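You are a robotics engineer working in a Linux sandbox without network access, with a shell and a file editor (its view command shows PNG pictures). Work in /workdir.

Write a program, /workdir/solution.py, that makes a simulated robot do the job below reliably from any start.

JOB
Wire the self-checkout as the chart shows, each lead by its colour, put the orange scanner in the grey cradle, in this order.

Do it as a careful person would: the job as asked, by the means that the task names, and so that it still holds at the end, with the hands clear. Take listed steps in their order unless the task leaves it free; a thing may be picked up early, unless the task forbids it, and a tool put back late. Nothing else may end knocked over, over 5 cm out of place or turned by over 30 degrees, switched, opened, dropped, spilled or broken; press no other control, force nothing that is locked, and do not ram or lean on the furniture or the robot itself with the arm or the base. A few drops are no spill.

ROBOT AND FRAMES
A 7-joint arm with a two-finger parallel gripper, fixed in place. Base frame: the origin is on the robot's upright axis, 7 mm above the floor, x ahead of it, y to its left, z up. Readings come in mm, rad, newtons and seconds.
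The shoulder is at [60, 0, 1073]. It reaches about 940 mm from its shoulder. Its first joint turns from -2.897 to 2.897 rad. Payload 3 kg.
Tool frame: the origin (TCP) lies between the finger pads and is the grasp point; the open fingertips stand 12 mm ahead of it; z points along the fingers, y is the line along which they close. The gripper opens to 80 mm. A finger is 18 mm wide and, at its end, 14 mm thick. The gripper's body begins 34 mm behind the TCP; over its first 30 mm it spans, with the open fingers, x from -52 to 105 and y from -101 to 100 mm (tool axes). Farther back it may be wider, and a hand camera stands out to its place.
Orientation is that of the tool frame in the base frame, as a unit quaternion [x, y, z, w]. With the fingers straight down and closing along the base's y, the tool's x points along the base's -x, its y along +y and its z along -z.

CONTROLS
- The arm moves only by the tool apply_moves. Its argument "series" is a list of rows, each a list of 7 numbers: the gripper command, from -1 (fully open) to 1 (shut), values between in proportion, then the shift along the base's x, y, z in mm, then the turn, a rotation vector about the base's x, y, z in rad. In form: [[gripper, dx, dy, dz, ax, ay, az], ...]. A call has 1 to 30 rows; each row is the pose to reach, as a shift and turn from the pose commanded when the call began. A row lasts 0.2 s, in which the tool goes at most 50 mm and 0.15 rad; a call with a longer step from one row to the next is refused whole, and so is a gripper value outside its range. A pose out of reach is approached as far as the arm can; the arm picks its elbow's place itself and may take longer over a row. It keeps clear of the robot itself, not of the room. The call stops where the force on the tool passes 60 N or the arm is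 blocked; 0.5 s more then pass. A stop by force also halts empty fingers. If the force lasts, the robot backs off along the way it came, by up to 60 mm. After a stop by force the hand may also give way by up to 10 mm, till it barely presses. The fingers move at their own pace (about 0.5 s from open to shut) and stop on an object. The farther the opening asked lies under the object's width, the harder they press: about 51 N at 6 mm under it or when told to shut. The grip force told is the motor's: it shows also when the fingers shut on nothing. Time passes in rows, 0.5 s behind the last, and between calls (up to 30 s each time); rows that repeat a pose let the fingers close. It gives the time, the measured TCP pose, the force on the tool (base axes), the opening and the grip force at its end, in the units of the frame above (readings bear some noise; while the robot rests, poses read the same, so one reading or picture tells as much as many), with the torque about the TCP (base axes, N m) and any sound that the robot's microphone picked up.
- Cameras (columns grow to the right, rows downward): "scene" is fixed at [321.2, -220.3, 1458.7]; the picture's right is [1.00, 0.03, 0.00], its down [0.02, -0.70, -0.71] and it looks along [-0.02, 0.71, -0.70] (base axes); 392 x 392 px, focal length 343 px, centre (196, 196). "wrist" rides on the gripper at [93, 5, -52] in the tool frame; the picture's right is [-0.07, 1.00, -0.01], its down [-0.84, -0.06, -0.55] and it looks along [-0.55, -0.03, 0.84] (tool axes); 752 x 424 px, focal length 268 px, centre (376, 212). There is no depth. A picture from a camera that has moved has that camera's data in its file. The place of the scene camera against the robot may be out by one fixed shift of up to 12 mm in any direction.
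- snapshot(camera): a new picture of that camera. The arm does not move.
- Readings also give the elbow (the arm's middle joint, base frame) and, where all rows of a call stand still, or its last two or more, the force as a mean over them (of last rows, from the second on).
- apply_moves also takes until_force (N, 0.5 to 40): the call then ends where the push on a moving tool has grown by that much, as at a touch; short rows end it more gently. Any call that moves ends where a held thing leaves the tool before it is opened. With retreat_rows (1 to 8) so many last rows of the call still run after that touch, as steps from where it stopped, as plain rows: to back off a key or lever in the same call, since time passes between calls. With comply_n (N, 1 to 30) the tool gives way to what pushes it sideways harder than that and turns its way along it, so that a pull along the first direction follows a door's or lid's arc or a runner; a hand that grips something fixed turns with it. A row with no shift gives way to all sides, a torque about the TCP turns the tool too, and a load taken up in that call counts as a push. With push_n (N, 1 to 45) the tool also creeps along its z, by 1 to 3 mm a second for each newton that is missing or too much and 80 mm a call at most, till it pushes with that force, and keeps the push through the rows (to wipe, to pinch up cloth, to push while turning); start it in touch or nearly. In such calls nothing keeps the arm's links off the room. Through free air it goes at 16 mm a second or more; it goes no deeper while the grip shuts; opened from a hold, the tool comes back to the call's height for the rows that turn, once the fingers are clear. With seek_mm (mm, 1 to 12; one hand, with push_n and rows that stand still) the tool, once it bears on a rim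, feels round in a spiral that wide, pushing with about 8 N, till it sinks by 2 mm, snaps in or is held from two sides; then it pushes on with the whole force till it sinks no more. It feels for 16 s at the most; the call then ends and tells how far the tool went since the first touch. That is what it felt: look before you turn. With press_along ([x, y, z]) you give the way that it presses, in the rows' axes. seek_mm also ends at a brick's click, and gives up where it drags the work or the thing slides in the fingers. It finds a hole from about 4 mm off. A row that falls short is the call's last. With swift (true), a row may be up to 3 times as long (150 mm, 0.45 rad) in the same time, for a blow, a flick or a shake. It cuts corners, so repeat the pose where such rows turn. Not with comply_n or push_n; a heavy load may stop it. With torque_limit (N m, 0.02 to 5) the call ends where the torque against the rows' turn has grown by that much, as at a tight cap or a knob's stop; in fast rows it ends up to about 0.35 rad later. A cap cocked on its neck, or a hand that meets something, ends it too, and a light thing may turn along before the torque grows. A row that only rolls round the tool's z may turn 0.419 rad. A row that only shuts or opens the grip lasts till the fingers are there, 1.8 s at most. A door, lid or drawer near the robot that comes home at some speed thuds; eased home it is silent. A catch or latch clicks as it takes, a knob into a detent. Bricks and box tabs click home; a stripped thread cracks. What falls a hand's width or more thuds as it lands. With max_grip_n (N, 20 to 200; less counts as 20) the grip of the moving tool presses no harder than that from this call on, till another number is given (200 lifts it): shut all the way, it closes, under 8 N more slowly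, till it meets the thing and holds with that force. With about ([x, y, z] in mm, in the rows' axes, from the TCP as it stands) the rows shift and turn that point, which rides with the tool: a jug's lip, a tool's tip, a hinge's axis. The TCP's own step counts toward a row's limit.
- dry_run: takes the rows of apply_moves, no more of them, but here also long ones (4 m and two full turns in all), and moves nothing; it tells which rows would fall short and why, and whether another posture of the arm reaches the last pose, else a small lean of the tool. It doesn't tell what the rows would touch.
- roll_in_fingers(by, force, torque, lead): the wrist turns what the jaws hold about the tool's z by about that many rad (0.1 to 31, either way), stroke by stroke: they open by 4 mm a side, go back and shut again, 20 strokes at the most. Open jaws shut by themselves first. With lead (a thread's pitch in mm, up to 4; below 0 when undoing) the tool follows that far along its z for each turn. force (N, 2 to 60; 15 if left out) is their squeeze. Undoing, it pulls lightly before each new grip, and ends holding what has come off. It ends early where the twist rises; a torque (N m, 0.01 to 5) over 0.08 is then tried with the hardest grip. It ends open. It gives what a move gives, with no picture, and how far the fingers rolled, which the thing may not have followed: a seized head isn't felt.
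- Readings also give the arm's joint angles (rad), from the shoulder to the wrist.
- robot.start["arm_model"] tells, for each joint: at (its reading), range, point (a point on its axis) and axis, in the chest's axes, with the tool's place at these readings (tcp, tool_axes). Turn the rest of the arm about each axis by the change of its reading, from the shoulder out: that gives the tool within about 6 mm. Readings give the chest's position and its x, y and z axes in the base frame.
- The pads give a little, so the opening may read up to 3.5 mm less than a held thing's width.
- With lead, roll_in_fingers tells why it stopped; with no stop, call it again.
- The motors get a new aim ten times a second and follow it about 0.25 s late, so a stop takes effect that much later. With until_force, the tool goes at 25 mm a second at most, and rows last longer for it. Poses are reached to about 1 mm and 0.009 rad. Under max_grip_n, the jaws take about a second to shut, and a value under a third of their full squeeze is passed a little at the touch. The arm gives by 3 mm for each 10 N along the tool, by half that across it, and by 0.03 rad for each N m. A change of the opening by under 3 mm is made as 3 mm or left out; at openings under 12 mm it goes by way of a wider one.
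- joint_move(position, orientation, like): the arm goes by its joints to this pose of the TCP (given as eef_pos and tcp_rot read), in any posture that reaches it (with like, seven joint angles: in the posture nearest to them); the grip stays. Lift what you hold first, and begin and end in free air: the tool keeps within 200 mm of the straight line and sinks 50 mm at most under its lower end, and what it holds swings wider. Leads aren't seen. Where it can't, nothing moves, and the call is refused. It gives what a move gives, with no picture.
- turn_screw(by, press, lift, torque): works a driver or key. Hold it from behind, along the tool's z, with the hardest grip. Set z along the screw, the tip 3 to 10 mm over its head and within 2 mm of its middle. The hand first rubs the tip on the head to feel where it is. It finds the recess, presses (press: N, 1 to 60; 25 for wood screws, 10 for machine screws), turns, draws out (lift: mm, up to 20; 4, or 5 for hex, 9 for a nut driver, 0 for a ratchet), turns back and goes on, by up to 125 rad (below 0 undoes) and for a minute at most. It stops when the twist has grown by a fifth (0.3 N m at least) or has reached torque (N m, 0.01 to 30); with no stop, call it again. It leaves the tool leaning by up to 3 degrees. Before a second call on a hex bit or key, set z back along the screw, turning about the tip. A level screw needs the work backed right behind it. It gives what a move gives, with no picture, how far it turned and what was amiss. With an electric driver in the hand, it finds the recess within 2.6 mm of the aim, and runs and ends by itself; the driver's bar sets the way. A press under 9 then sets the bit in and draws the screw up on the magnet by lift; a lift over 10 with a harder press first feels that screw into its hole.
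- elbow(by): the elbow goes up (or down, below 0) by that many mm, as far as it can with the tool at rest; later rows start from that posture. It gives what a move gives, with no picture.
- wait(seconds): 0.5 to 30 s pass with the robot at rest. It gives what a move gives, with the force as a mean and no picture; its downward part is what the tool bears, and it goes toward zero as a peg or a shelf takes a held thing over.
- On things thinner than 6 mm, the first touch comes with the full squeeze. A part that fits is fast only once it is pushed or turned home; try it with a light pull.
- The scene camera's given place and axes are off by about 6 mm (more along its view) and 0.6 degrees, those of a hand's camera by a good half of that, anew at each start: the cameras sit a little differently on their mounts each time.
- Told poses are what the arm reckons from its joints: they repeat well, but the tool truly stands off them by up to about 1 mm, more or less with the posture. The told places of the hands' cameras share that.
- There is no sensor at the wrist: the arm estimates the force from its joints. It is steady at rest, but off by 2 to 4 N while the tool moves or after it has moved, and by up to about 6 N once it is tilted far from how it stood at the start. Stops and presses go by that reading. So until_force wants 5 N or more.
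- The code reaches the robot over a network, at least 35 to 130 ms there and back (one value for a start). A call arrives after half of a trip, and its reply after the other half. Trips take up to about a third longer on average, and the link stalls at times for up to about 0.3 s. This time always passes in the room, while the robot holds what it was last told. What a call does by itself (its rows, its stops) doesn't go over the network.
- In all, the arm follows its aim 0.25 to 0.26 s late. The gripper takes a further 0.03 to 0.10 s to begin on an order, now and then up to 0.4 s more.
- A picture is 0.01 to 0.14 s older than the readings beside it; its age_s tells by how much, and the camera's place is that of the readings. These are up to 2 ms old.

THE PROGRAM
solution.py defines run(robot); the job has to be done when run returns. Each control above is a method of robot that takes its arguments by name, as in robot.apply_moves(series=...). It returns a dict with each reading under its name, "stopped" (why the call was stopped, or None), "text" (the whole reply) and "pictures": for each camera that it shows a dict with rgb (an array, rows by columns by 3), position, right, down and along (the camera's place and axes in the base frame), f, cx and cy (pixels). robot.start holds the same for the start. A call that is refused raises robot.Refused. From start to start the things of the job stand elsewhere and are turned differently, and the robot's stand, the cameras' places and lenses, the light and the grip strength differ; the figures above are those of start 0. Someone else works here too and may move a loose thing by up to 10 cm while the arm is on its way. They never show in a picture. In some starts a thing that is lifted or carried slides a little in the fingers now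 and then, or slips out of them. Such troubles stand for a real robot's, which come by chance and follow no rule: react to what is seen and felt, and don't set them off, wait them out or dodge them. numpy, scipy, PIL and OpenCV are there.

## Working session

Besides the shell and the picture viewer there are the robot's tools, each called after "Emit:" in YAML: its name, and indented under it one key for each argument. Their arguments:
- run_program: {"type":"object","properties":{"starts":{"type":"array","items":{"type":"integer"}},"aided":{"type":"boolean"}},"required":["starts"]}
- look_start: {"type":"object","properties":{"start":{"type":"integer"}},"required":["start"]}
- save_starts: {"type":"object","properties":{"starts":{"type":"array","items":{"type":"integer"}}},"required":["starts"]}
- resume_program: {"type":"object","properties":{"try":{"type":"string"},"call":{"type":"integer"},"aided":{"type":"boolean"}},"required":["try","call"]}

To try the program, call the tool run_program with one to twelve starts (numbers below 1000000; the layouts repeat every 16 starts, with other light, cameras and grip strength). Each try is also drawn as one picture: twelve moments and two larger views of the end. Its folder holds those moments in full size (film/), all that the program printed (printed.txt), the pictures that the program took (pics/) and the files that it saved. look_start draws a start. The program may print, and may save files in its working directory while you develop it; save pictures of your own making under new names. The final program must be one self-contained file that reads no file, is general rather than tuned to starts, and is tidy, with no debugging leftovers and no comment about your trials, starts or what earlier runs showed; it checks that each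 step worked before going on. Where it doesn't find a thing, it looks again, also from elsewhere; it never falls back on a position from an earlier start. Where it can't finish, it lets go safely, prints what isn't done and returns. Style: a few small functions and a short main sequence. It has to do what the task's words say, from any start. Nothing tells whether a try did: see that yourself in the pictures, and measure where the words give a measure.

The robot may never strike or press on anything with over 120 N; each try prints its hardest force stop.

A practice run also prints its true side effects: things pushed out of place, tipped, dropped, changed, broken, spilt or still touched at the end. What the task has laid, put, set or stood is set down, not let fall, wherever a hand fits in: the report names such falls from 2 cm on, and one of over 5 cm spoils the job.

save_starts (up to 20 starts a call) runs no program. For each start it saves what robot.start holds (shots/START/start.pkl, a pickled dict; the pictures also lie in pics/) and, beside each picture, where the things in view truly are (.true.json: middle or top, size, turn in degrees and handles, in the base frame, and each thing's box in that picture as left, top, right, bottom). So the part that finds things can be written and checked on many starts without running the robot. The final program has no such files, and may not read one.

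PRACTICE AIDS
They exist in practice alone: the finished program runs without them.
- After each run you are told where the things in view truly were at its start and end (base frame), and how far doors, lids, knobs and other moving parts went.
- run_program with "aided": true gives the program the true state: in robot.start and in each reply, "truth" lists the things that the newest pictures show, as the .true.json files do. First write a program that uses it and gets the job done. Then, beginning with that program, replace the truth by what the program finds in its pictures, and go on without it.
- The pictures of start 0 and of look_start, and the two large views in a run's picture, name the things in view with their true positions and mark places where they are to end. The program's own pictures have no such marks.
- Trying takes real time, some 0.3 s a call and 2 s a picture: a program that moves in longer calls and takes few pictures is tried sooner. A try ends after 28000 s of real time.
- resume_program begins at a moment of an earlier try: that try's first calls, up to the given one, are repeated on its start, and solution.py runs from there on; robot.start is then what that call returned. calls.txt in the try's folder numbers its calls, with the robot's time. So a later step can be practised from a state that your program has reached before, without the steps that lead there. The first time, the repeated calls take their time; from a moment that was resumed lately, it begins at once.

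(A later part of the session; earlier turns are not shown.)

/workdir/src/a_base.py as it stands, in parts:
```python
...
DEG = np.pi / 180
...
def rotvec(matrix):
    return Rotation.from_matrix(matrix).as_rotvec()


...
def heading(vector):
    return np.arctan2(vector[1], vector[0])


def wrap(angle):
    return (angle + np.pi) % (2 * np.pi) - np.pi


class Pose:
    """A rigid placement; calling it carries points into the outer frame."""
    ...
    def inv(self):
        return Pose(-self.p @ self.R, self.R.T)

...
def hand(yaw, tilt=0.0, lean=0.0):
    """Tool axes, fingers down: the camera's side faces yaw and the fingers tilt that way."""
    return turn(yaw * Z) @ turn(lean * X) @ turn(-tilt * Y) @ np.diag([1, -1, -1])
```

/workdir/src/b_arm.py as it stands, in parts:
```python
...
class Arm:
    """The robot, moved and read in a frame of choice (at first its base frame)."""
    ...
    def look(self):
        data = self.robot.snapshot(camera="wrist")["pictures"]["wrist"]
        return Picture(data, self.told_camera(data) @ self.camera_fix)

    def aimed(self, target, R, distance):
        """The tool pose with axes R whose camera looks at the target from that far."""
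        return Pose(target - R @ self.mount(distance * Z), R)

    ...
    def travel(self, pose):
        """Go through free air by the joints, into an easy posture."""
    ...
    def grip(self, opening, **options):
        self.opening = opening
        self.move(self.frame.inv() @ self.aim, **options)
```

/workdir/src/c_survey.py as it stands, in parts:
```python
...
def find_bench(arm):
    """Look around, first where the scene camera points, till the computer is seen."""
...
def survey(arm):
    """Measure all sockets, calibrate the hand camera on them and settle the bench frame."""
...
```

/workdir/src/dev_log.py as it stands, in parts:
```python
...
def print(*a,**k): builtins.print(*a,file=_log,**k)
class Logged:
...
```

View /workdir/v/a.png

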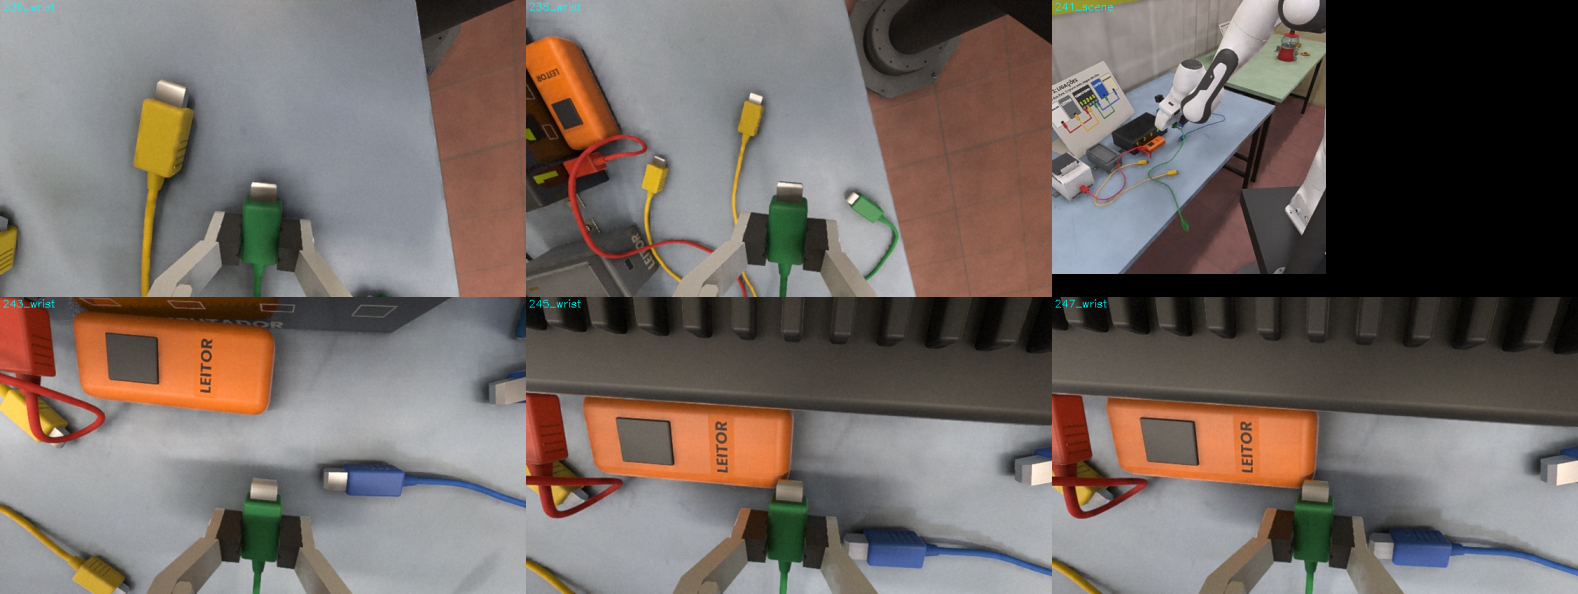

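```bash
cd /workdir && ls && cat src/a_base.py src/b_arm.py
```

```text
dev.py
kin.py
lg
mos.py
pics
runs
shots
solution.py
src
start0
t1.py
t2.py
t3.py
t4.py
v
"""Wire the self-checkout as its chart shows, then put the scanner in its cradle.

Lengths are in mm, angles in rad. The "bench" frame has its origin on the table
under the computer's middle socket, x along the row of devices to the right,
y into the sockets and z up.
"""
from itertools import combinations

import cv2
import numpy as np
from scipy import ndimage
from scipy.optimize import least_squares
from scipy.spatial.transform import Rotation

X, Y, Z = np.eye(3)
DEG = np.pi / 180


class Trouble(Exception):
    """A step did not work."""


# ---------------------------------------------------------------- poses

def turn(vector):
    return cv2.Rodrigues(np.asarray(vector, float))[0]


def rotvec(matrix):
    return Rotation.from_matrix(matrix).as_rotvec()


def norm(vector):
    return np.linalg.norm(vector, axis=-1)


def heading(vector):
    return np.arctan2(vector[1], vector[0])


def wrap(angle):
    return (angle + np.pi) % (2 * np.pi) - np.pi


class Pose:
    """A rigid placement; calling it carries points into the outer frame."""

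    def __init__(self, p=(0, 0, 0), R=np.eye(3)):
        self.p, self.R = np.array(p, float), np.array(R, float)

    def __call__(self, points):
        return np.asarray(points) @ self.R.T + self.p

    def __matmul__(self, other):
        return Pose(self(other.p), self.R @ other.R)

    def inv(self):
        return Pose(-self.p @ self.R, self.R.T)

    def shifted(self, by):
        return Pose(self.p + by, self.R)


def hand(yaw, tilt=0.0, lean=0.0):
    """Tool axes, fingers down: the camera's side faces yaw and the fingers tilt that way."""
    return turn(yaw * Z) @ turn(lean * X) @ turn(-tilt * Y) @ np.diag([1, -1, -1])


# ---------------------------------------------------------------- the arm

class Picture:
    """A picture of the hand camera with the camera's pose."""

    def __init__(self, data, pose):
        self.rgb, self.f, self.pose = data["rgb"], data["f"], pose
        self.centre = np.array([data["cx"], data["cy"]]) - 0.5

    def pixels(self, points, pose=None):
        seen = (pose or self.pose).inv()(points)
        return seen[..., :2] / np.maximum(seen[..., 2:], 1) * self.f + self.centre

    def on_level(self, pixels, z):
        """Where the pixels' rays meet the level plane at height z."""
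        flat = (np.asarray(pixels) - self.centre) / self.f
        rays = np.concatenate([flat, np.ones_like(flat[..., :1])], -1) @ self.pose.R.T
        return self.pose.p + rays * (z - self.pose.p[2]) / rays[..., 2:]

    def sample(self, image, grid, outside=0):
        """The image's values at a 2-D grid of points in space."""
        at = self.pixels(grid).astype(np.float32)
        return cv2.remap(image, at[..., 0], at[..., 1], cv2.INTER_LINEAR, borderValue=outside)


class Arm:
    """The robot, moved and read in a frame of choice (at first its base frame)."""

    def __init__(self, robot):
        self.robot, self.reading = robot, robot.start
        self.model = {key: np.array(value) for key, value in robot.start["arm_model"].items()}
        self.chest = Pose(robot.start["chest position"], np.transpose(robot.start["chest axes"]))
        self.frame, self.camera_fix, self.opening = Pose(), Pose(), 80
        self.aim = self.pose
        self.mount = self.pose.inv() @ self.told_camera(robot.start["pictures"]["wrist"])

    @property
    def pose(self):
        R = Rotation.from_quat(self.reading["tcp_rot"]).as_matrix()
        return self.frame.inv() @ Pose(self.reading["eef_pos"], R)

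    @property
    def force(self):
        return np.array(self.reading["force"]) @ self.frame.R

    @property
    def width(self):
        return self.reading["grip_width"]

    @property
    def shoulder(self):
        return self.frame.inv()(self.chest(self.model["point"][0]))

    def told_camera(self, data):
        axes = np.column_stack([data["right"], data["down"], data["along"]])
        return self.frame.inv() @ Pose(data["position"], turn(rotvec(axes)))

    def look(self):
        data = self.robot.snapshot(camera="wrist")["pictures"]["wrist"]
        return Picture(data, self.told_camera(data) @ self.camera_fix)

    def aimed(self, target, R, distance):
        """The tool pose with axes R whose camera looks at the target from that far."""
        return Pose(target - R @ self.mount(distance * Z), R)

    def kinematics(self, joints):
        """The tool's pose in the chest's frame, and its Jacobian."""
        link, points, axes = Pose(), [], []
        for angle, point, axis in zip(joints - self.model["at"], self.model["point"], self.model["axis"]):
            points.append(link(point))
            axes.append(link.R @ axis)
            R = turn(angle * axis)
            link = link @ Pose(point - R @ point, R)
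        tool = link @ Pose(self.model["tcp"], self.model["tool_axes"].T)
        return tool, np.vstack([np.cross(axes, tool.p - points).T, np.transpose(axes)])

    def posture(self, pose, margin=0.12):
        """Joint angles for the pose, elbow up and clear of the joints' ends, or None."""
        goal = self.chest.inv() @ self.frame @ pose
        low, high = (self.model["range"] + [margin, -margin]).T
        low[3] = 0.6
        bearing, middle = heading(goal.p - self.model["point"][0]), (low[6] + high[6]) / 2
        roll = middle + wrap(bearing - heading(-goal.R[:, 0]) - middle)
        weight = np.repeat([1, 200], 3)
        ease = np.array([0.3, 0.1, 1, 0.1, 0.5, 0.1, 0.3])

        def misfit(joints):
            tool = self.kinematics(joints)[0]
            return weight * np.r_[tool.p - goal.p, rotvec(tool.R @ goal.R.T)]

        for last in (roll, roll - np.sign(roll - middle) * 2 * np.pi):
            liked = np.clip([bearing, 0.6, 0, 2.1, 0, 0.4, last], low + 0.2, high - 0.2)
            fit = least_squares(
                lambda q: np.r_[misfit(q), ease * (q - liked)], liked,
                lambda q: np.vstack([weight[:, None] * self.kinematics(q)[1], np.diag(ease)]),
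                bounds=(low, high), max_nfev=60, ftol=1e-3)
            if norm(misfit(fit.x)) < 0.5:
                return fit.x
        return None

    def travel(self, pose):
        """Go through free air by the joints, into an easy posture."""
        joints, goal = self.posture(pose), self.frame @ pose
        if joints is None:
            raise Trouble("a pose is out of reach")
        try:
            self.reading = self.robot.joint_move(
                position=goal.p.tolist(), like=joints.tolist(),
                orientation=Rotation.from_matrix(goal.R).as_quat().tolist())
        except self.robot.Refused as refusal:
            raise Trouble(f"a move was refused ({refusal})")
        if not self.arrived(goal):
            raise Trouble("the arm was stopped on its way")

    def arrived(self, goal):
        """Note which pose is now commanded: the goal, unless the tool ended elsewhere."""
        now = self.frame @ self.pose
        there = not self.reading["stopped"] and norm(now.p - goal.p) < 2 and norm(rotvec(now.R @ goal.R.T)) < 0.02
        self.aim = goal if there else now
        return there

    def move(self, *poses, step=40, rest=0, **options):
        """Go straight from pose to pose, by at most step a row; tells whether it ran to the end."""
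        start = last = self.aim
        rows = []
        for pose in poses:
            goal = self.frame @ pose
            shift, swing = goal.p - last.p, rotvec(goal.R @ last.R.T)
            count = int(max(norm(shift) / step, norm(swing) / 0.13)) + 1
            for part in np.arange(1, count + 1) / count:
                rows.append([1 - self.opening / 40, *(last.p + part * shift - start.p),
                             *rotvec(turn(part * swing) @ last.R @ start.R.T)])
            last = goal
        rows += rows[-1:] * rest
        self.reading = self.robot.apply_moves(series=np.array(rows).tolist(), **options)
        return self.arrived(last)

    def grip(self, opening, **options):
        self.opening = opening
        self.move(self.frame.inv() @ self.aim, **options)
```

```bash
cd /workdir && cat src/c_survey.py src/dev_log.py src/x2.py; cat dev.py t3.py mos.py lg; ls runs
```

```text
# ---------------------------------------------------------------- the row of devices

SOCKETS = ("printer", "reader", "port 1", "port 2", "port 3", "port 4", "port 5", "card terminal", "router")
SOCKET_SPACING = np.array([-345, -200, -80, -40, 0, 40, 80, 200, 345])  # about where to search
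SOCKET_HEIGHT, DIGIT_HEIGHT = 30, 50


def plane_grid(origin, across, down, xs, ys):
    return origin + xs[None, :, None] * across + ys[:, None, None] * down


def digit_spots(picture):
    """Pixels of small lime spots on a dark ground."""
    rgb = cv2.GaussianBlur(picture.rgb.astype(np.float32), (0, 0), 1)
    red, green, blue = cv2.split(rgb)
    lime = cv2.morphologyEx(np.minimum(green, 1.4 * red) - blue, cv2.MORPH_TOPHAT, np.ones((21, 21)))
    count, labels, stats, centres = cv2.connectedComponentsWithStats(np.uint8((lime > 16) & (green > 0.9 * red)))
    spots, usual = [], np.median(green)
    for (x, y, w, h, area), centre in zip(stats[1:], centres[1:]):
        around = green[max(y - 4, 0):y + h + 4, max(x - 4, 0):x + w + 4]
        if 4 <= area < 900 and max(w, h) < 50 and np.percentile(around, 45) < 0.62 * usual:
            spots.append(centre)
    return np.reshape(spots, (-1, 2))


def bench_from_digits(picture):
    """The bench frame, roughly, from the computer's five evenly spaced port numbers; or None."""
    eye = picture.pose.p
    spots = picture.on_level(digit_spots(picture), eye[2] - 1) - eye
    best, least = None, 0.03
    for first, last in combinations(spots, 2):
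        span = norm(last - first)
        gaps = norm(np.linspace(first, last, 5)[:, None] - spots) / span
        row, misfit = spots[gaps.argmin(1)], gaps.min(1).max()
        middle = row.mean(0) * np.ptp(SOCKET_SPACING[2:7]) / span
        if misfit < least and 100 < norm(middle) < 900:
            right = (last - first) * np.sign(np.cross(last - first, middle)[2])
            best, least = Pose(eye + middle - DIGIT_HEIGHT * Z, turn(heading(right) * Z)), misfit
    return best


def front_view(arm, x, swing, tilt, distance):
    """A picture of the devices' fronts, from the robot's side."""
    arm.travel(arm.aimed([x, 0, SOCKET_HEIGHT], hand((swing - 90) * DEG, -tilt * DEG), distance))
    return arm.look()


def find_bench(arm):
    """Look around, first where the scene camera points, till the computer is seen."""
    scene, height = arm.robot.start["pictures"]["scene"], arm.shoulder[2] - 60
    watched = scene["position"] + scene["along"] * (height - 180 - scene["position"][2]) / scene["along"][2]
    for reach in (450, 550, 380):
        for offset in (0, -20, 20, -45, 45, -80, 80):
            bearing = heading(watched - arm.shoulder) + offset * DEG
            place = (arm.shoulder + turn(bearing * Z) @ X * reach) * [1, 1, 0] + height * Z
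            try:
                arm.travel(Pose(place, hand(bearing + np.pi, -12 * DEG)))
                arm.frame = bench_from_digits(arm.look()) or Pose()
                if arm.frame.p.any():
                    closer = bench_from_digits(front_view(arm, 0, 0, 15, 270))
                    if closer:
                        arm.frame = arm.frame @ closer
                        return
            except Trouble:
                pass
            arm.frame = Pose()
    raise Trouble("the computer was not found")


def socket_pattern(tall, ground, pitch):
    """A dark slot with a bright rim on a face of that brightness."""
    x, z = np.meshgrid(np.arange(-10, 10.01, pitch), np.arange(-7.5, 7.51, pitch))
    out = np.maximum(abs(x) - 6.9, abs(z) - (4.9 if tall else 3.1))
    return cv2.GaussianBlur(np.float32(np.interp(out, [-0.5, -0.25, 0.25, 0.5], [0, 1, 1, ground])), (0, 0), 0.6 / pitch)


def spot_socket(picture, index, near, reach):
    """The pixel of the socket that lies about there, or None."""
    pitch = 0.25
    xs, zs = (np.arange(-half, half + 0.01, pitch) for half in (reach + 10, reach / 2 + 7.5))
    pixel = picture.pixels(near)
    if (abs(pixel - picture.centre) > picture.centre - 15).any() or norm(near - picture.pose.p) > 300:
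        return None
    grey = np.sqrt(picture.rgb.astype(np.float32).mean(2) + picture.rgb.min(2))
    face = cv2.GaussianBlur(picture.sample(grey, plane_grid(near, X, Z, xs, zs)), (0, 0), 1)
    tall = SOCKETS[index] in ("port 5", "router")
    match = np.max([cv2.matchTemplate(face, socket_pattern(tall, ground, pitch), cv2.TM_CCOEFF_NORMED)
                    for ground in (0, 0.15, 0.4, 1.2)], 0)
    if match.max() < 0.7:
        return None
    row, column = ndimage.center_of_mass(np.maximum(match - match.max() + 0.04, 0))
    return picture.pixels(near + (column * pitch - reach) * X + (row * pitch - reach / 2) * Z)


def adjust(sightings, expected):
    """Fit the sockets' places and the hand camera's mounting error to all sightings."""
    def unpack(values):
        return Pose(values[:3], turn(values[3:6] / 200)), expected + values[6:].reshape(-1, 3)

    def misfit(values):
        fix, sockets = unpack(values)
        errors = [picture.pixels(sockets[index], picture.pose @ fix) - pixel for picture, index, pixel in sightings]
        return np.r_[np.ravel(errors), 0.04 * values[:6], 0.01 * values[6:]]

    fit = least_squares(misfit, np.zeros(6 + expected.size), loss="soft_l1", f_scale=0.3)
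    return *unpack(fit.x), norm(fit.fun[:2 * len(sightings)].reshape(-1, 2))


def survey(arm):
    """Measure all sockets, calibrate the hand camera on them and settle the bench frame."""
    expected = np.array([[x, 0.0, SOCKET_HEIGHT] for x in SOCKET_SPACING])
    views = [(0, 0, -8, 175), (0, 50, 12, 175), (-270, 28, 18, 190), (-270, -22, 18, 190), (-110, 0, 20, 190),
             (0, 0, 27, 170), (0, -50, 12, 175), (270, -28, 18, 190), (270, 22, 18, 190), (110, 0, 20, 190)]
    sightings = []
    for change in (0, 12, -12):
        for x, swing, tilt, distance in views:
            try:
                picture = front_view(arm, x, swing + change, tilt, distance + abs(change))
            except Trouble as trouble:
                print("view", x, swing, tilt, trouble)  # DEV
                continue
            spots = [spot_socket(picture, index, near, 18) for index, near in enumerate(expected)]
            sightings += [(picture, index, spot) for index, spot in enumerate(spots) if spot is not None]
        errors = adjust(sightings, expected)[2]
        print("sight", [(s[1], round(e, 1)) for s, e in zip(sightings, errors.tolist())])  # DEV
        sightings = [sighting for sighting, error in zip(sightings, errors) if error < 1.5]
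        if np.bincount([index for _, index, _ in sightings], minlength=len(SOCKETS)).min() >= 2:
            break
    else:
        raise Trouble("not all sockets were found")
    arm.camera_fix, sockets, _ = adjust(sightings, expected)
    slope = np.polyfit(sockets[:, 0], sockets[:, 1], 1)[0]
    settled = Pose(sockets[2:7].mean(0) - SOCKET_HEIGHT * Z, turn(np.arctan(slope) * Z))
    arm.frame = arm.frame @ settled
    return settled.inv()(sockets)


import time, pickle
np.set_printoptions(precision=2, suppress=True, linewidth=160)
import builtins
_log=open('log.txt','w',buffering=1)
def print(*a,**k): builtins.print(*a,file=_log,**k)
class Logged:
    def __init__(s, robot):
        s.r=robot; s.start=robot.start; s.Refused=robot.Refused; s.n=0; s.truth=robot.start.get('truth'); s.quiet=False
    def __getattr__(s, name):
        def call(**kw):
            t0=time.time()
            try: r=getattr(s.r,name)(**kw)
            except s.r.Refused as e:
                print('   REFUSED',name,e,kw if name!='apply_moves' else ''); raise
            s.n+=1
            if r.get('truth'): s.truth=r['truth']
            if name in('snapshot',): print(f'   #{s.n} snap {kw["camera"]} {r.get("taken")}')
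            elif name=='dry_run': print(r['text'])
            else:
                known=('t:','eef_pos','tcp_rot','force:','ft_torque','grip_','joint','elbow','chest','mean force')
                extra=[l for l in r['text'].split('\n') if not l.startswith(known)]
                print(f'   #{s.n} {name[:5]} t={r["t"]} ({time.time()-t0:.1f}) p={np.round(s.arm.frame.inv()(r["eef_pos"]),1).tolist()} F={np.round(r["force"]@s.arm.frame.R,1).tolist()} w={r["grip_width"]}/{r["grip_force"]}',{k:v for k,v in kw.items() if k not in("series","position","orientation","like","press_along")},len(kw.get('series',[])),*extra)
            return r
        return call
def run(robot):
    robot=Logged(robot); arm=robot.arm=Arm(robot)
    find_bench(arm); S=survey(arm); print('FRAME',arm.frame.p,heading(arm.frame.R[:,0])/DEG,'FIX',arm.camera_fix.p,rotvec(arm.camera_fix.R)/DEG); print(S.T)
    pickle.dump((arm.frame.p,arm.frame.R,arm.camera_fix.p,arm.camera_fix.R,S,arm.mount.p,arm.mount.R,robot.start['truth']),open('cal.pkl','wb'))
    def plugs(col):
        robot.snapshot(camera='scene')
        out=[(arm.frame.inv()(t['centre']),wrap((t['yaw']+90)*DEG-heading(arm.frame.R[:,0])),t['tilt'],t['foot_top_z']) for t in robot.truth if t['name']==col+' plug']
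        print(col,[(c,round(y/DEG),t,z) for c,y,t,z in out]); return out
    for col,k in (('blue',8),('blue',6),('yellow',1),('yellow',3),('red',2),('red',0),('green',5),('green',7)):
        print('=====',col,k)
        arm.grip(30)
        arm.travel(arm.aimed([0,-180,0],hand(90*DEG,25*DEG),330)); arm.look()
        L=[p for p in plugs(col) if p[0][2]<20]
        if not L: continue
        c,y,_,_=max(L,key=lambda p:p[0][1]); d=turn(y*Z)@X
        tilt=(32 if k==0 else 18)*DEG; low=12*np.cos(tilt)+9*np.sin(tilt)
        tip,h,off=(13,7,-1.5) if col=='blue' else (9,6,.5)
        body=Pose(c*[1,1,0]+off*d+h*Z,turn(y*Z))
        g=Pose(body.p*[1,1,0]-2*d+(low+1)*Z,hand(y,tilt))
        arm.travel(g.shifted(90*Z)); arm.look()
        arm.move(g.shifted(16*Z)); arm.look()
        arm.move(g.shifted(-4*Z),step=1.5,until_force=6); print('touch',arm.pose.p[2]-low)
        arm.move(g)
        arm.grip(0); arm.look(); held=arm.pose.inv()@body
        arm.move(g.shifted(110*Z)); arm.look()
        at=lambda gap:Pose(S[k]-(16+gap)*Y,turn(90*DEG*Z))@held.inv()
        arm.travel(at(70).shifted(80*Z)); robot.snapshot(camera='scene')
        arm.move(at(85).shifted(10*Z)); arm.look()
        arm.move(at(40),at(tip+3)); arm.look(); print('err',arm.pose.p-at(tip+3).p)
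        arm.move(at(tip+3),push_n=25,seek_mm=4,press_along=(arm.frame.R@Y).tolist(),rest=3); arm.aim=arm.frame@arm.pose
        print('SEAT',arm.pose.p-at(0).p); arm.look(); plugs(col)
        arm.move(arm.pose.shifted(-2*Y)); print('SEAT',arm.pose.p-at(0).p)
        arm.grip(24); arm.move(arm.pose.shifted(-60*arm.pose.R[:,2])); arm.look(); 
        arm.move(arm.pose.shifted(50*Z-50*Y)); arm.look(); plugs(col)
    arm.travel(arm.aimed([0,-180,0],hand(90*DEG,25*DEG),330)); arm.look()
import json, glob, cv2, numpy as np
from mos import mosaic
def load(path):
    d=json.load(open(path[:-4]+'.json')); d={k:(np.array(v) if isinstance(v,list) else v) for k,v in d.items()}
    d['rgb']=cv2.imread(path)[...,::-1].copy(); d['path']=path; return d
def loadall(run,cam='wrist'): return [load(p) for p in sorted(glob.glob(f'{run}/pics/*_{cam}.png'),key=lambda p:int(p.split('/')[-1].split('_')[0]))]
def Rm(c): return np.column_stack([c['right'],c['down'],c['along']])
def proj(c,P):
    q=(P-c['position'])@Rm(c); return q[...,:2]/q[...,2:]*c['f']+[c['cx']-.5,c['cy']-.5]
def rect(c,o,a,b,ar,br,res):
    A,B=np.meshgrid(np.arange(*ar,res),np.arange(*br,res)); uv=proj(c,o+A[...,None]*a+B[...,None]*b).astype(np.float32)
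    return cv2.remap(c['rgb'],uv[...,0],uv[...,1],cv2.INTER_CUBIC)
from solution import *
import dev
def pics(run,dz=0):
    fp,fR,cp,cR,s,mp,mR,truth=pickle.load(open(run+'/cal.pkl','rb'))
    F=Pose(fp+dz*Z,fR); out=[]
    for d in dev.loadall(run):
        p=Picture(d,F.inv()@Pose(d['position'],turn(rotvec(dev.Rm(d))))@Pose(cp,cR)); p.path=d['path']; out.append(p)
    return F,out,truth
F,P,T=pics('runs/005_start18',-2)
plugs=[t for t in T if 'plug' in t['name']]
ims=[]
for t,p in zip(plugs,P[-9:-1]):
    c=F.inv()(t['centre']); y=(t['yaw']+90)*DEG-heading(F.R[:,0]); R=turn(y*Z)
    im=p.sample(p.rgb,plane_grid(c+3*Z,R[:,0],-R[:,1],np.arange(-40,40,.2),np.arange(-20,20,.2)))[...,::-1].copy()
    for k in range(0,400,25): cv2.line(im,(k,0),(k,20 if k%50==0 else 10),(255,255,255),1)
    for k in range(0,200,25): cv2.line(im,(0,k),(10,k),(255,255,255),1)
    ims.append(im)
dev.mosaic(ims,4,'v/a.png')
p=P[-1]; im=p.sample(p.rgb,plane_grid(np.array([-200,65,56]),X,-Y,np.arange(-60,60,.4),np.arange(-80,80,.4)))[...,::-1]
dev.mosaic([q.rgb[...,::-1] for q in (P[-13],P[-12],P[-11])]+[im],2,'v/b.png')
a=cv2.imread('v/a.png');b=cv2.imread('v/b.png'); cv2.imwrite('v/a.png',np.vstack([a,np.pad(b,((0,0),(0,a.shape[1]-b.shape[1]),(0,0)))]))
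import sys, cv2, numpy as np
def mosaic(ims,cols,out,scale=1):
    ims=[cv2.resize(i,None,fx=scale,fy=scale,interpolation=cv2.INTER_AREA if scale<1 else cv2.INTER_CUBIC) for i in ims]
    ims=[i if i.ndim==3 else np.dstack([i]*3) for i in ims]
    h=max(i.shape[0] for i in ims); w=max(i.shape[1] for i in ims); rows=-(-len(ims)//cols)
    M=np.zeros((rows*h,cols*w,3),np.uint8)
    for k,i in enumerate(ims): M[k//cols*h:k//cols*h+i.shape[0],k%cols*w:k%cols*w+i.shape[1]]=i
    cv2.imwrite(out,M)
if __name__=='__main__':
    out,cols,scale=sys.argv[1],int(sys.argv[2]),float(sys.argv[3]); ims=[]
    for f in sys.argv[4:]:
        i=cv2.imread(f); cv2.putText(i,f.split('/')[-1][:-4],(3,14),0,.5,(255,255,0),1); ims.append(i)
    mosaic(ims,cols,out,scale)
#!/bin/bash
grep -v snap | sed -E 's/stops so far: [0-9]+, the hardest at [0-9]+ N//; s/; the commanded pose.*//; s/ \([0-9.]+\) / /; s/ \{\} / /; s/, / /g; s/the force on the tool//; s/\(the readings.*//'
002_start0
003_start11
005_start16
005_start17
005_start18
005_start20
006_start15
```

```bash
cd /workdir && python3 mos.py v/a.png 4 1.25 $(for i in $(seq 0 15); do echo shots/$i/pics/000_scene.png; done); ls shots/0 shots/0/pics; cat t4.py; cat shots/0/pics/000_wrist.true.json | head -c 2500
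```

```text
shots/0:
pics
start.pkl

shots/0/pics:
000_scene.json
000_scene.png
000_scene.true.json
000_wrist.json
000_wrist.png
000_wrist.true.json
import pickle,json,numpy as np,cv2,dev
import matplotlib; matplotlib.use('Agg'); import matplotlib.pyplot as plt
fig,ax=plt.subplots(1,2,figsize=(15,7))
for s in list(range(33))+[48,100006,500011]:
    st=pickle.load(open(f'shots/{s}/start.pkl','rb')); im=st['pictures']['wrist']['rgb']; f=cv2.GaussianBlur(im.astype(np.float32),(0,0),1)
    L=np.log(f+12); ab=np.dstack([L[...,0]-L[...,1],L[...,2]-L[...,1]])
    T=json.load(open(f'shots/{s}/pics/000_wrist.true.json'))['things']
    tb=np.median(np.vstack([ab[t['box'][1]:t['box'][3],t['box'][0]:t['box'][2]].reshape(-1,2) for t in T if 'lead' in t['name'] and 'box' in t]),0)
    ax[0].plot(*tb,'k+')
    for t in T:
        if ('plug' in t['name'] or 'scanner' in t['name']) and 'box' in t:
            l,u,r,b=t['box']; c=ab[(u+b)//2,(l+r)//2] if (u+b)//2<424 and (l+r)//2<752 else None
            if c is None: continue
            col={'yellow':'y'}.get(t['name'].split()[0],t['name'].split()[0])
            ax[0].plot(*c,'.',color=col); ax[1].plot(*(c-tb),'.',color=col)
for a in ax: a.grid(); a.set_aspect('equal')
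plt.tight_layout(); plt.savefig('v/a.png',dpi=70)
{"time_s": 0.0, "things": [{"name": "red lead", "centre": [426.0, 97.0, 733.0], "corners": [[418.0, 215.0, 739.0], [345.0, 213.0, 739.0], [438.0, -6.0, 723.0], [478.0, 6.0, 732.0]], "top_z": 740.0, "box": [202, 300, 282, 336]}, {"name": "red plug", "centre": [331.0, 231.0, 739.0], "size": [18.0, 12.0, 51.0], "yaw": 37.0, "tilt": 90, "foot_top_z": [733.0, 745.0], "box": [272, 288, 289, 301]}, {"name": "red plug", "centre": [414.0, 239.0, 739.0], "size": [18.0, 12.0, 51.0], "yaw": 10.0, "tilt": 90, "foot_top_z": [733.0, 745.0], "box": [282, 312, 303, 322]}, {"name": "yellow lead", "centre": [85.0, 653.0, 736.0], "corners": [[221.0, 613.0, 739.0], [-9.0, 708.0, 735.0], [-24.0, 669.0, 735.0], [221.0, 613.0, 739.0]], "top_z": 740.0, "box": [451, 120, 525, 248]}, {"name": "yellow plug", "centre": [193.0, 591.0, 739.0], "size": [18.0, 12.0, 51.0], "yaw": -148.0, "tilt": 89, "foot_top_z": [733.0, 746.0], "box": [428, 230, 453, 246]}, {"name": "yellow plug", "centre": [243.0, 604.0, 739.0], "size": [18.0, 12.0, 51.0], "yaw": -112.0, "tilt": 90, "foot_top_z": [733.0, 745.0], "box": [438, 246, 454, 266]}, {"name": "green lead", "centre": [200.0, 607.0, 737.0], "corners": [[307.0, 541.0, 739.0], [152.0, 694.0, 736.0], [109.0, 644.0, 739.0], [270.0, 500.0, 739.0]], "top_z": 740.0, "box": [396, 198, 498, 280]}, {"name": "green plug", "centre": [287.0, 484.0, 739.0], "size": [18.0, 12.0, 51.0], "yaw": -132.0, "tilt": 90, "foot_top_z": [733.0, 745.0], "box": [380, 267, 397, 283]}, {"name": "green plug", "centre": [324.0, 525.0, 739.0], "size": [18.0, 12.0, 51.0], "yaw": -132.0, "tilt": 90, "foot_top_z": [733.0, 745.0], "box": [399, 278, 416, 293]}, {"name": "blue lead", "centre": [593.0, 296.0, 736.0], "corners": [[688.0, 241.0, 735.0],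 [499.0, 387.0, 740.0], [476.0, 337.0, 740.0], [665.0, 211.0, 735.0]], "top_z": 741.0, "box": [303, 331, 357, 372]}, {"name": "blue plug", "centre": [451.0, 341.0, 740.0], "size": [17.0, 14.0, 55.0], "yaw": 80.0, "tilt": 90, "foot_top_z": [733.0, 747.0], "box": [332, 316, 339, 331]}, {"name": "blue plug", "centre": [473.0, 387.0, 740.0], "size": [17.0, 14.0, 55.0], "yaw": 89.0, "tilt": 90, "foot_top_z": [733.0, 747.0], "box": [351, 321, 359, 336]}, {"name": "orange scanner", "centre": [365.0, 386.0, 746.0], "size": [44.0, 104.0, 26.0], "yaw": -47.0, "tilt": 0, "foot_top_z": [733.0, 759.0], "box": [326, 286, 370, 319]}, {"name": "grey cradle", "top": [360.0, 698.0, 779.0], "size": [52.0, 112.0], "yaw": -47.0}]}
```

View /workdir/v/a.png

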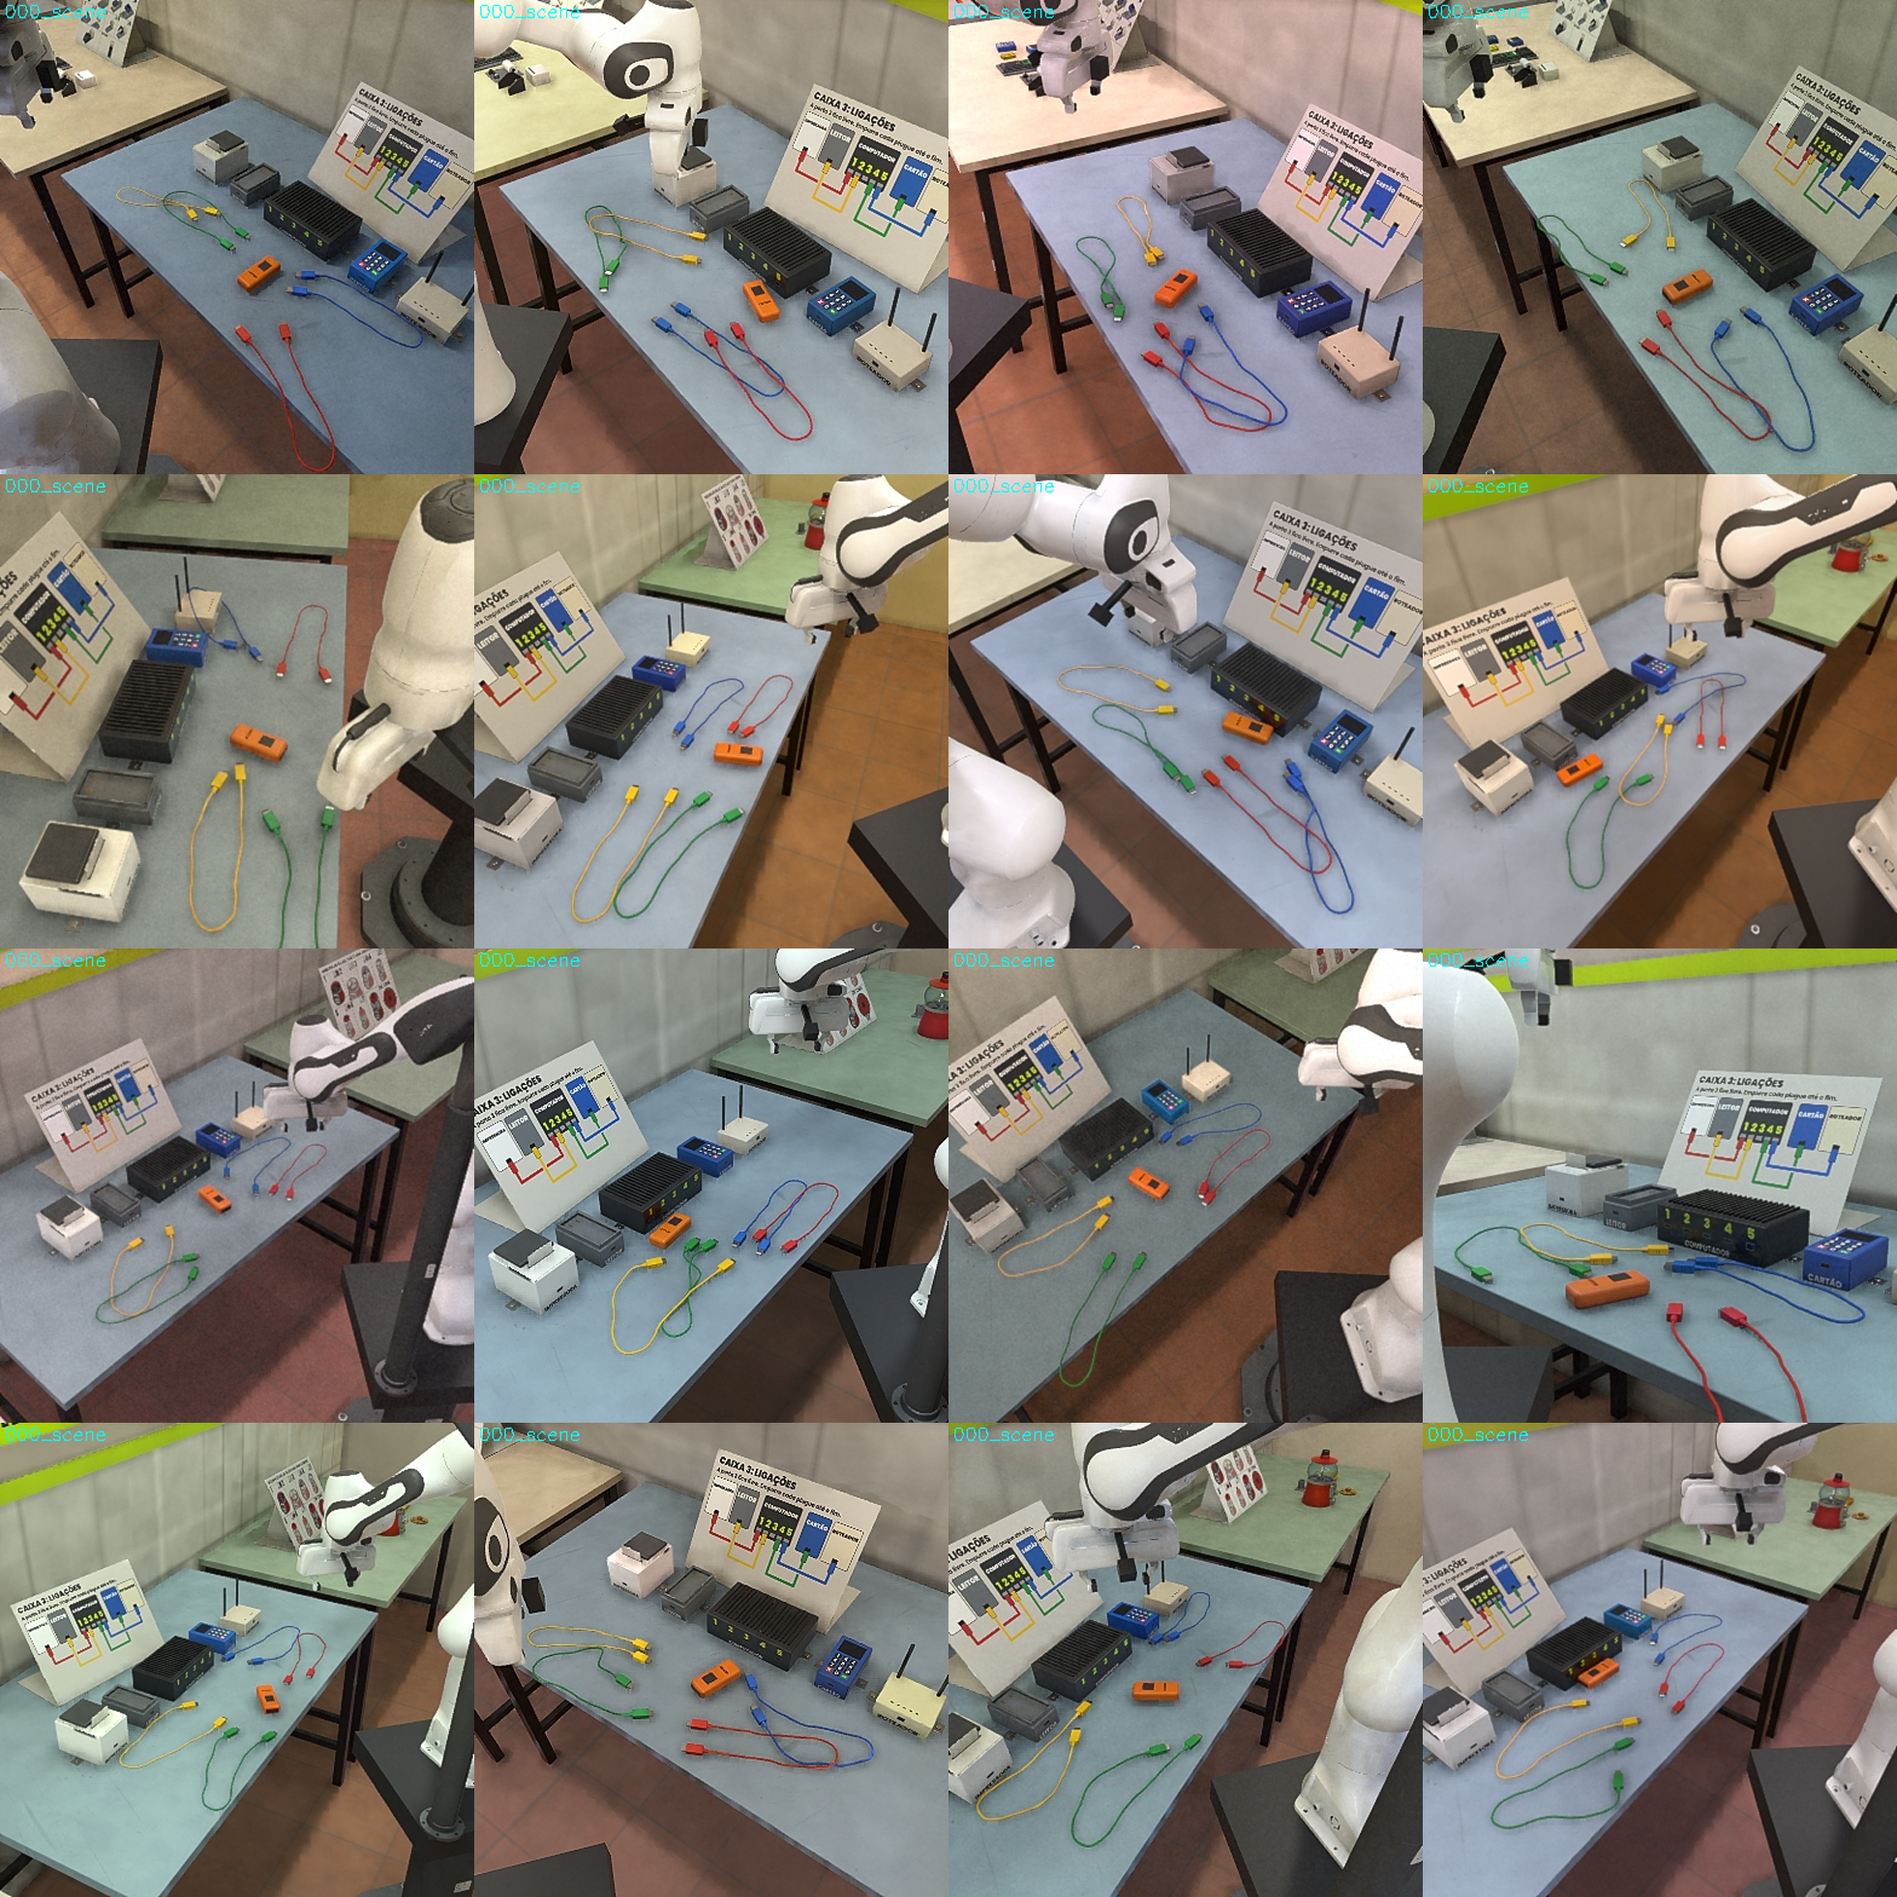

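```bash
cd /workdir && cat > src/x3.py <<'EOF'
def run(robot):
    robot=Logged(robot); arm=robot.arm=Arm(robot)
    find_bench(arm); S=survey(arm); print('FRAME',arm.frame.p,heading(arm.frame.R[:,0])/DEG,'FIX',arm.camera_fix.p,rotvec(arm.camera_fix.R)/DEG); print(S.T)
    shots=[]
    def shot(tag,*poses):
        for pose in poses:
            try: arm.travel(pose)
            except Trouble as e: print(tag,e); continue
            p=arm.look(); shots.append((tag,dict(rgb=p.rgb,f=p.f,cx=p.centre[0]+.5,cy=p.centre[1]+.5),p.pose.p,p.pose.R,arm.pose.p,arm.pose.R)); return
    shot('chart',arm.aimed([0,150,110],hand(-90*DEG,-30*DEG),330))
    shot('cradle',arm.aimed([-200,65,50],hand(-90*DEG,-10*DEG),230),arm.aimed([-200,65,50],hand(-90*DEG,-20*DEG),260))
    arm.grip(32)
    shot('cradle2',arm.aimed([-200,65,50],hand(90*DEG,30*DEG),180))
    shot('over',*[arm.aimed([0,-180,0],hand(90*DEG,t*DEG),330) for t in (25,15,5)])
    truth=robot.truth
    for t in truth:
        if 'plug' in t['name'] or 'scanner' in t['name']:
            c=arm.frame.inv()(t['centre']); y=wrap((t['yaw']+90)*DEG-heading(arm.frame.R[:,0]))
            ys=(y,y+np.pi) if np.cos(y)>0 else (y+np.pi,y)
            shot(t['name'],*[Pose(c*[1,1,0]+85*Z,hand(a)) for a in ys])
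    pickle.dump((arm.frame.p,arm.frame.R,S,arm.shoulder,truth,shots),open('data.pkl','wb'))
EOF
cat src/a_base.py src/b_arm.py src/c_survey.py src/dev_log.py src/x3.py > solution.py
```

```text
(no output)
```

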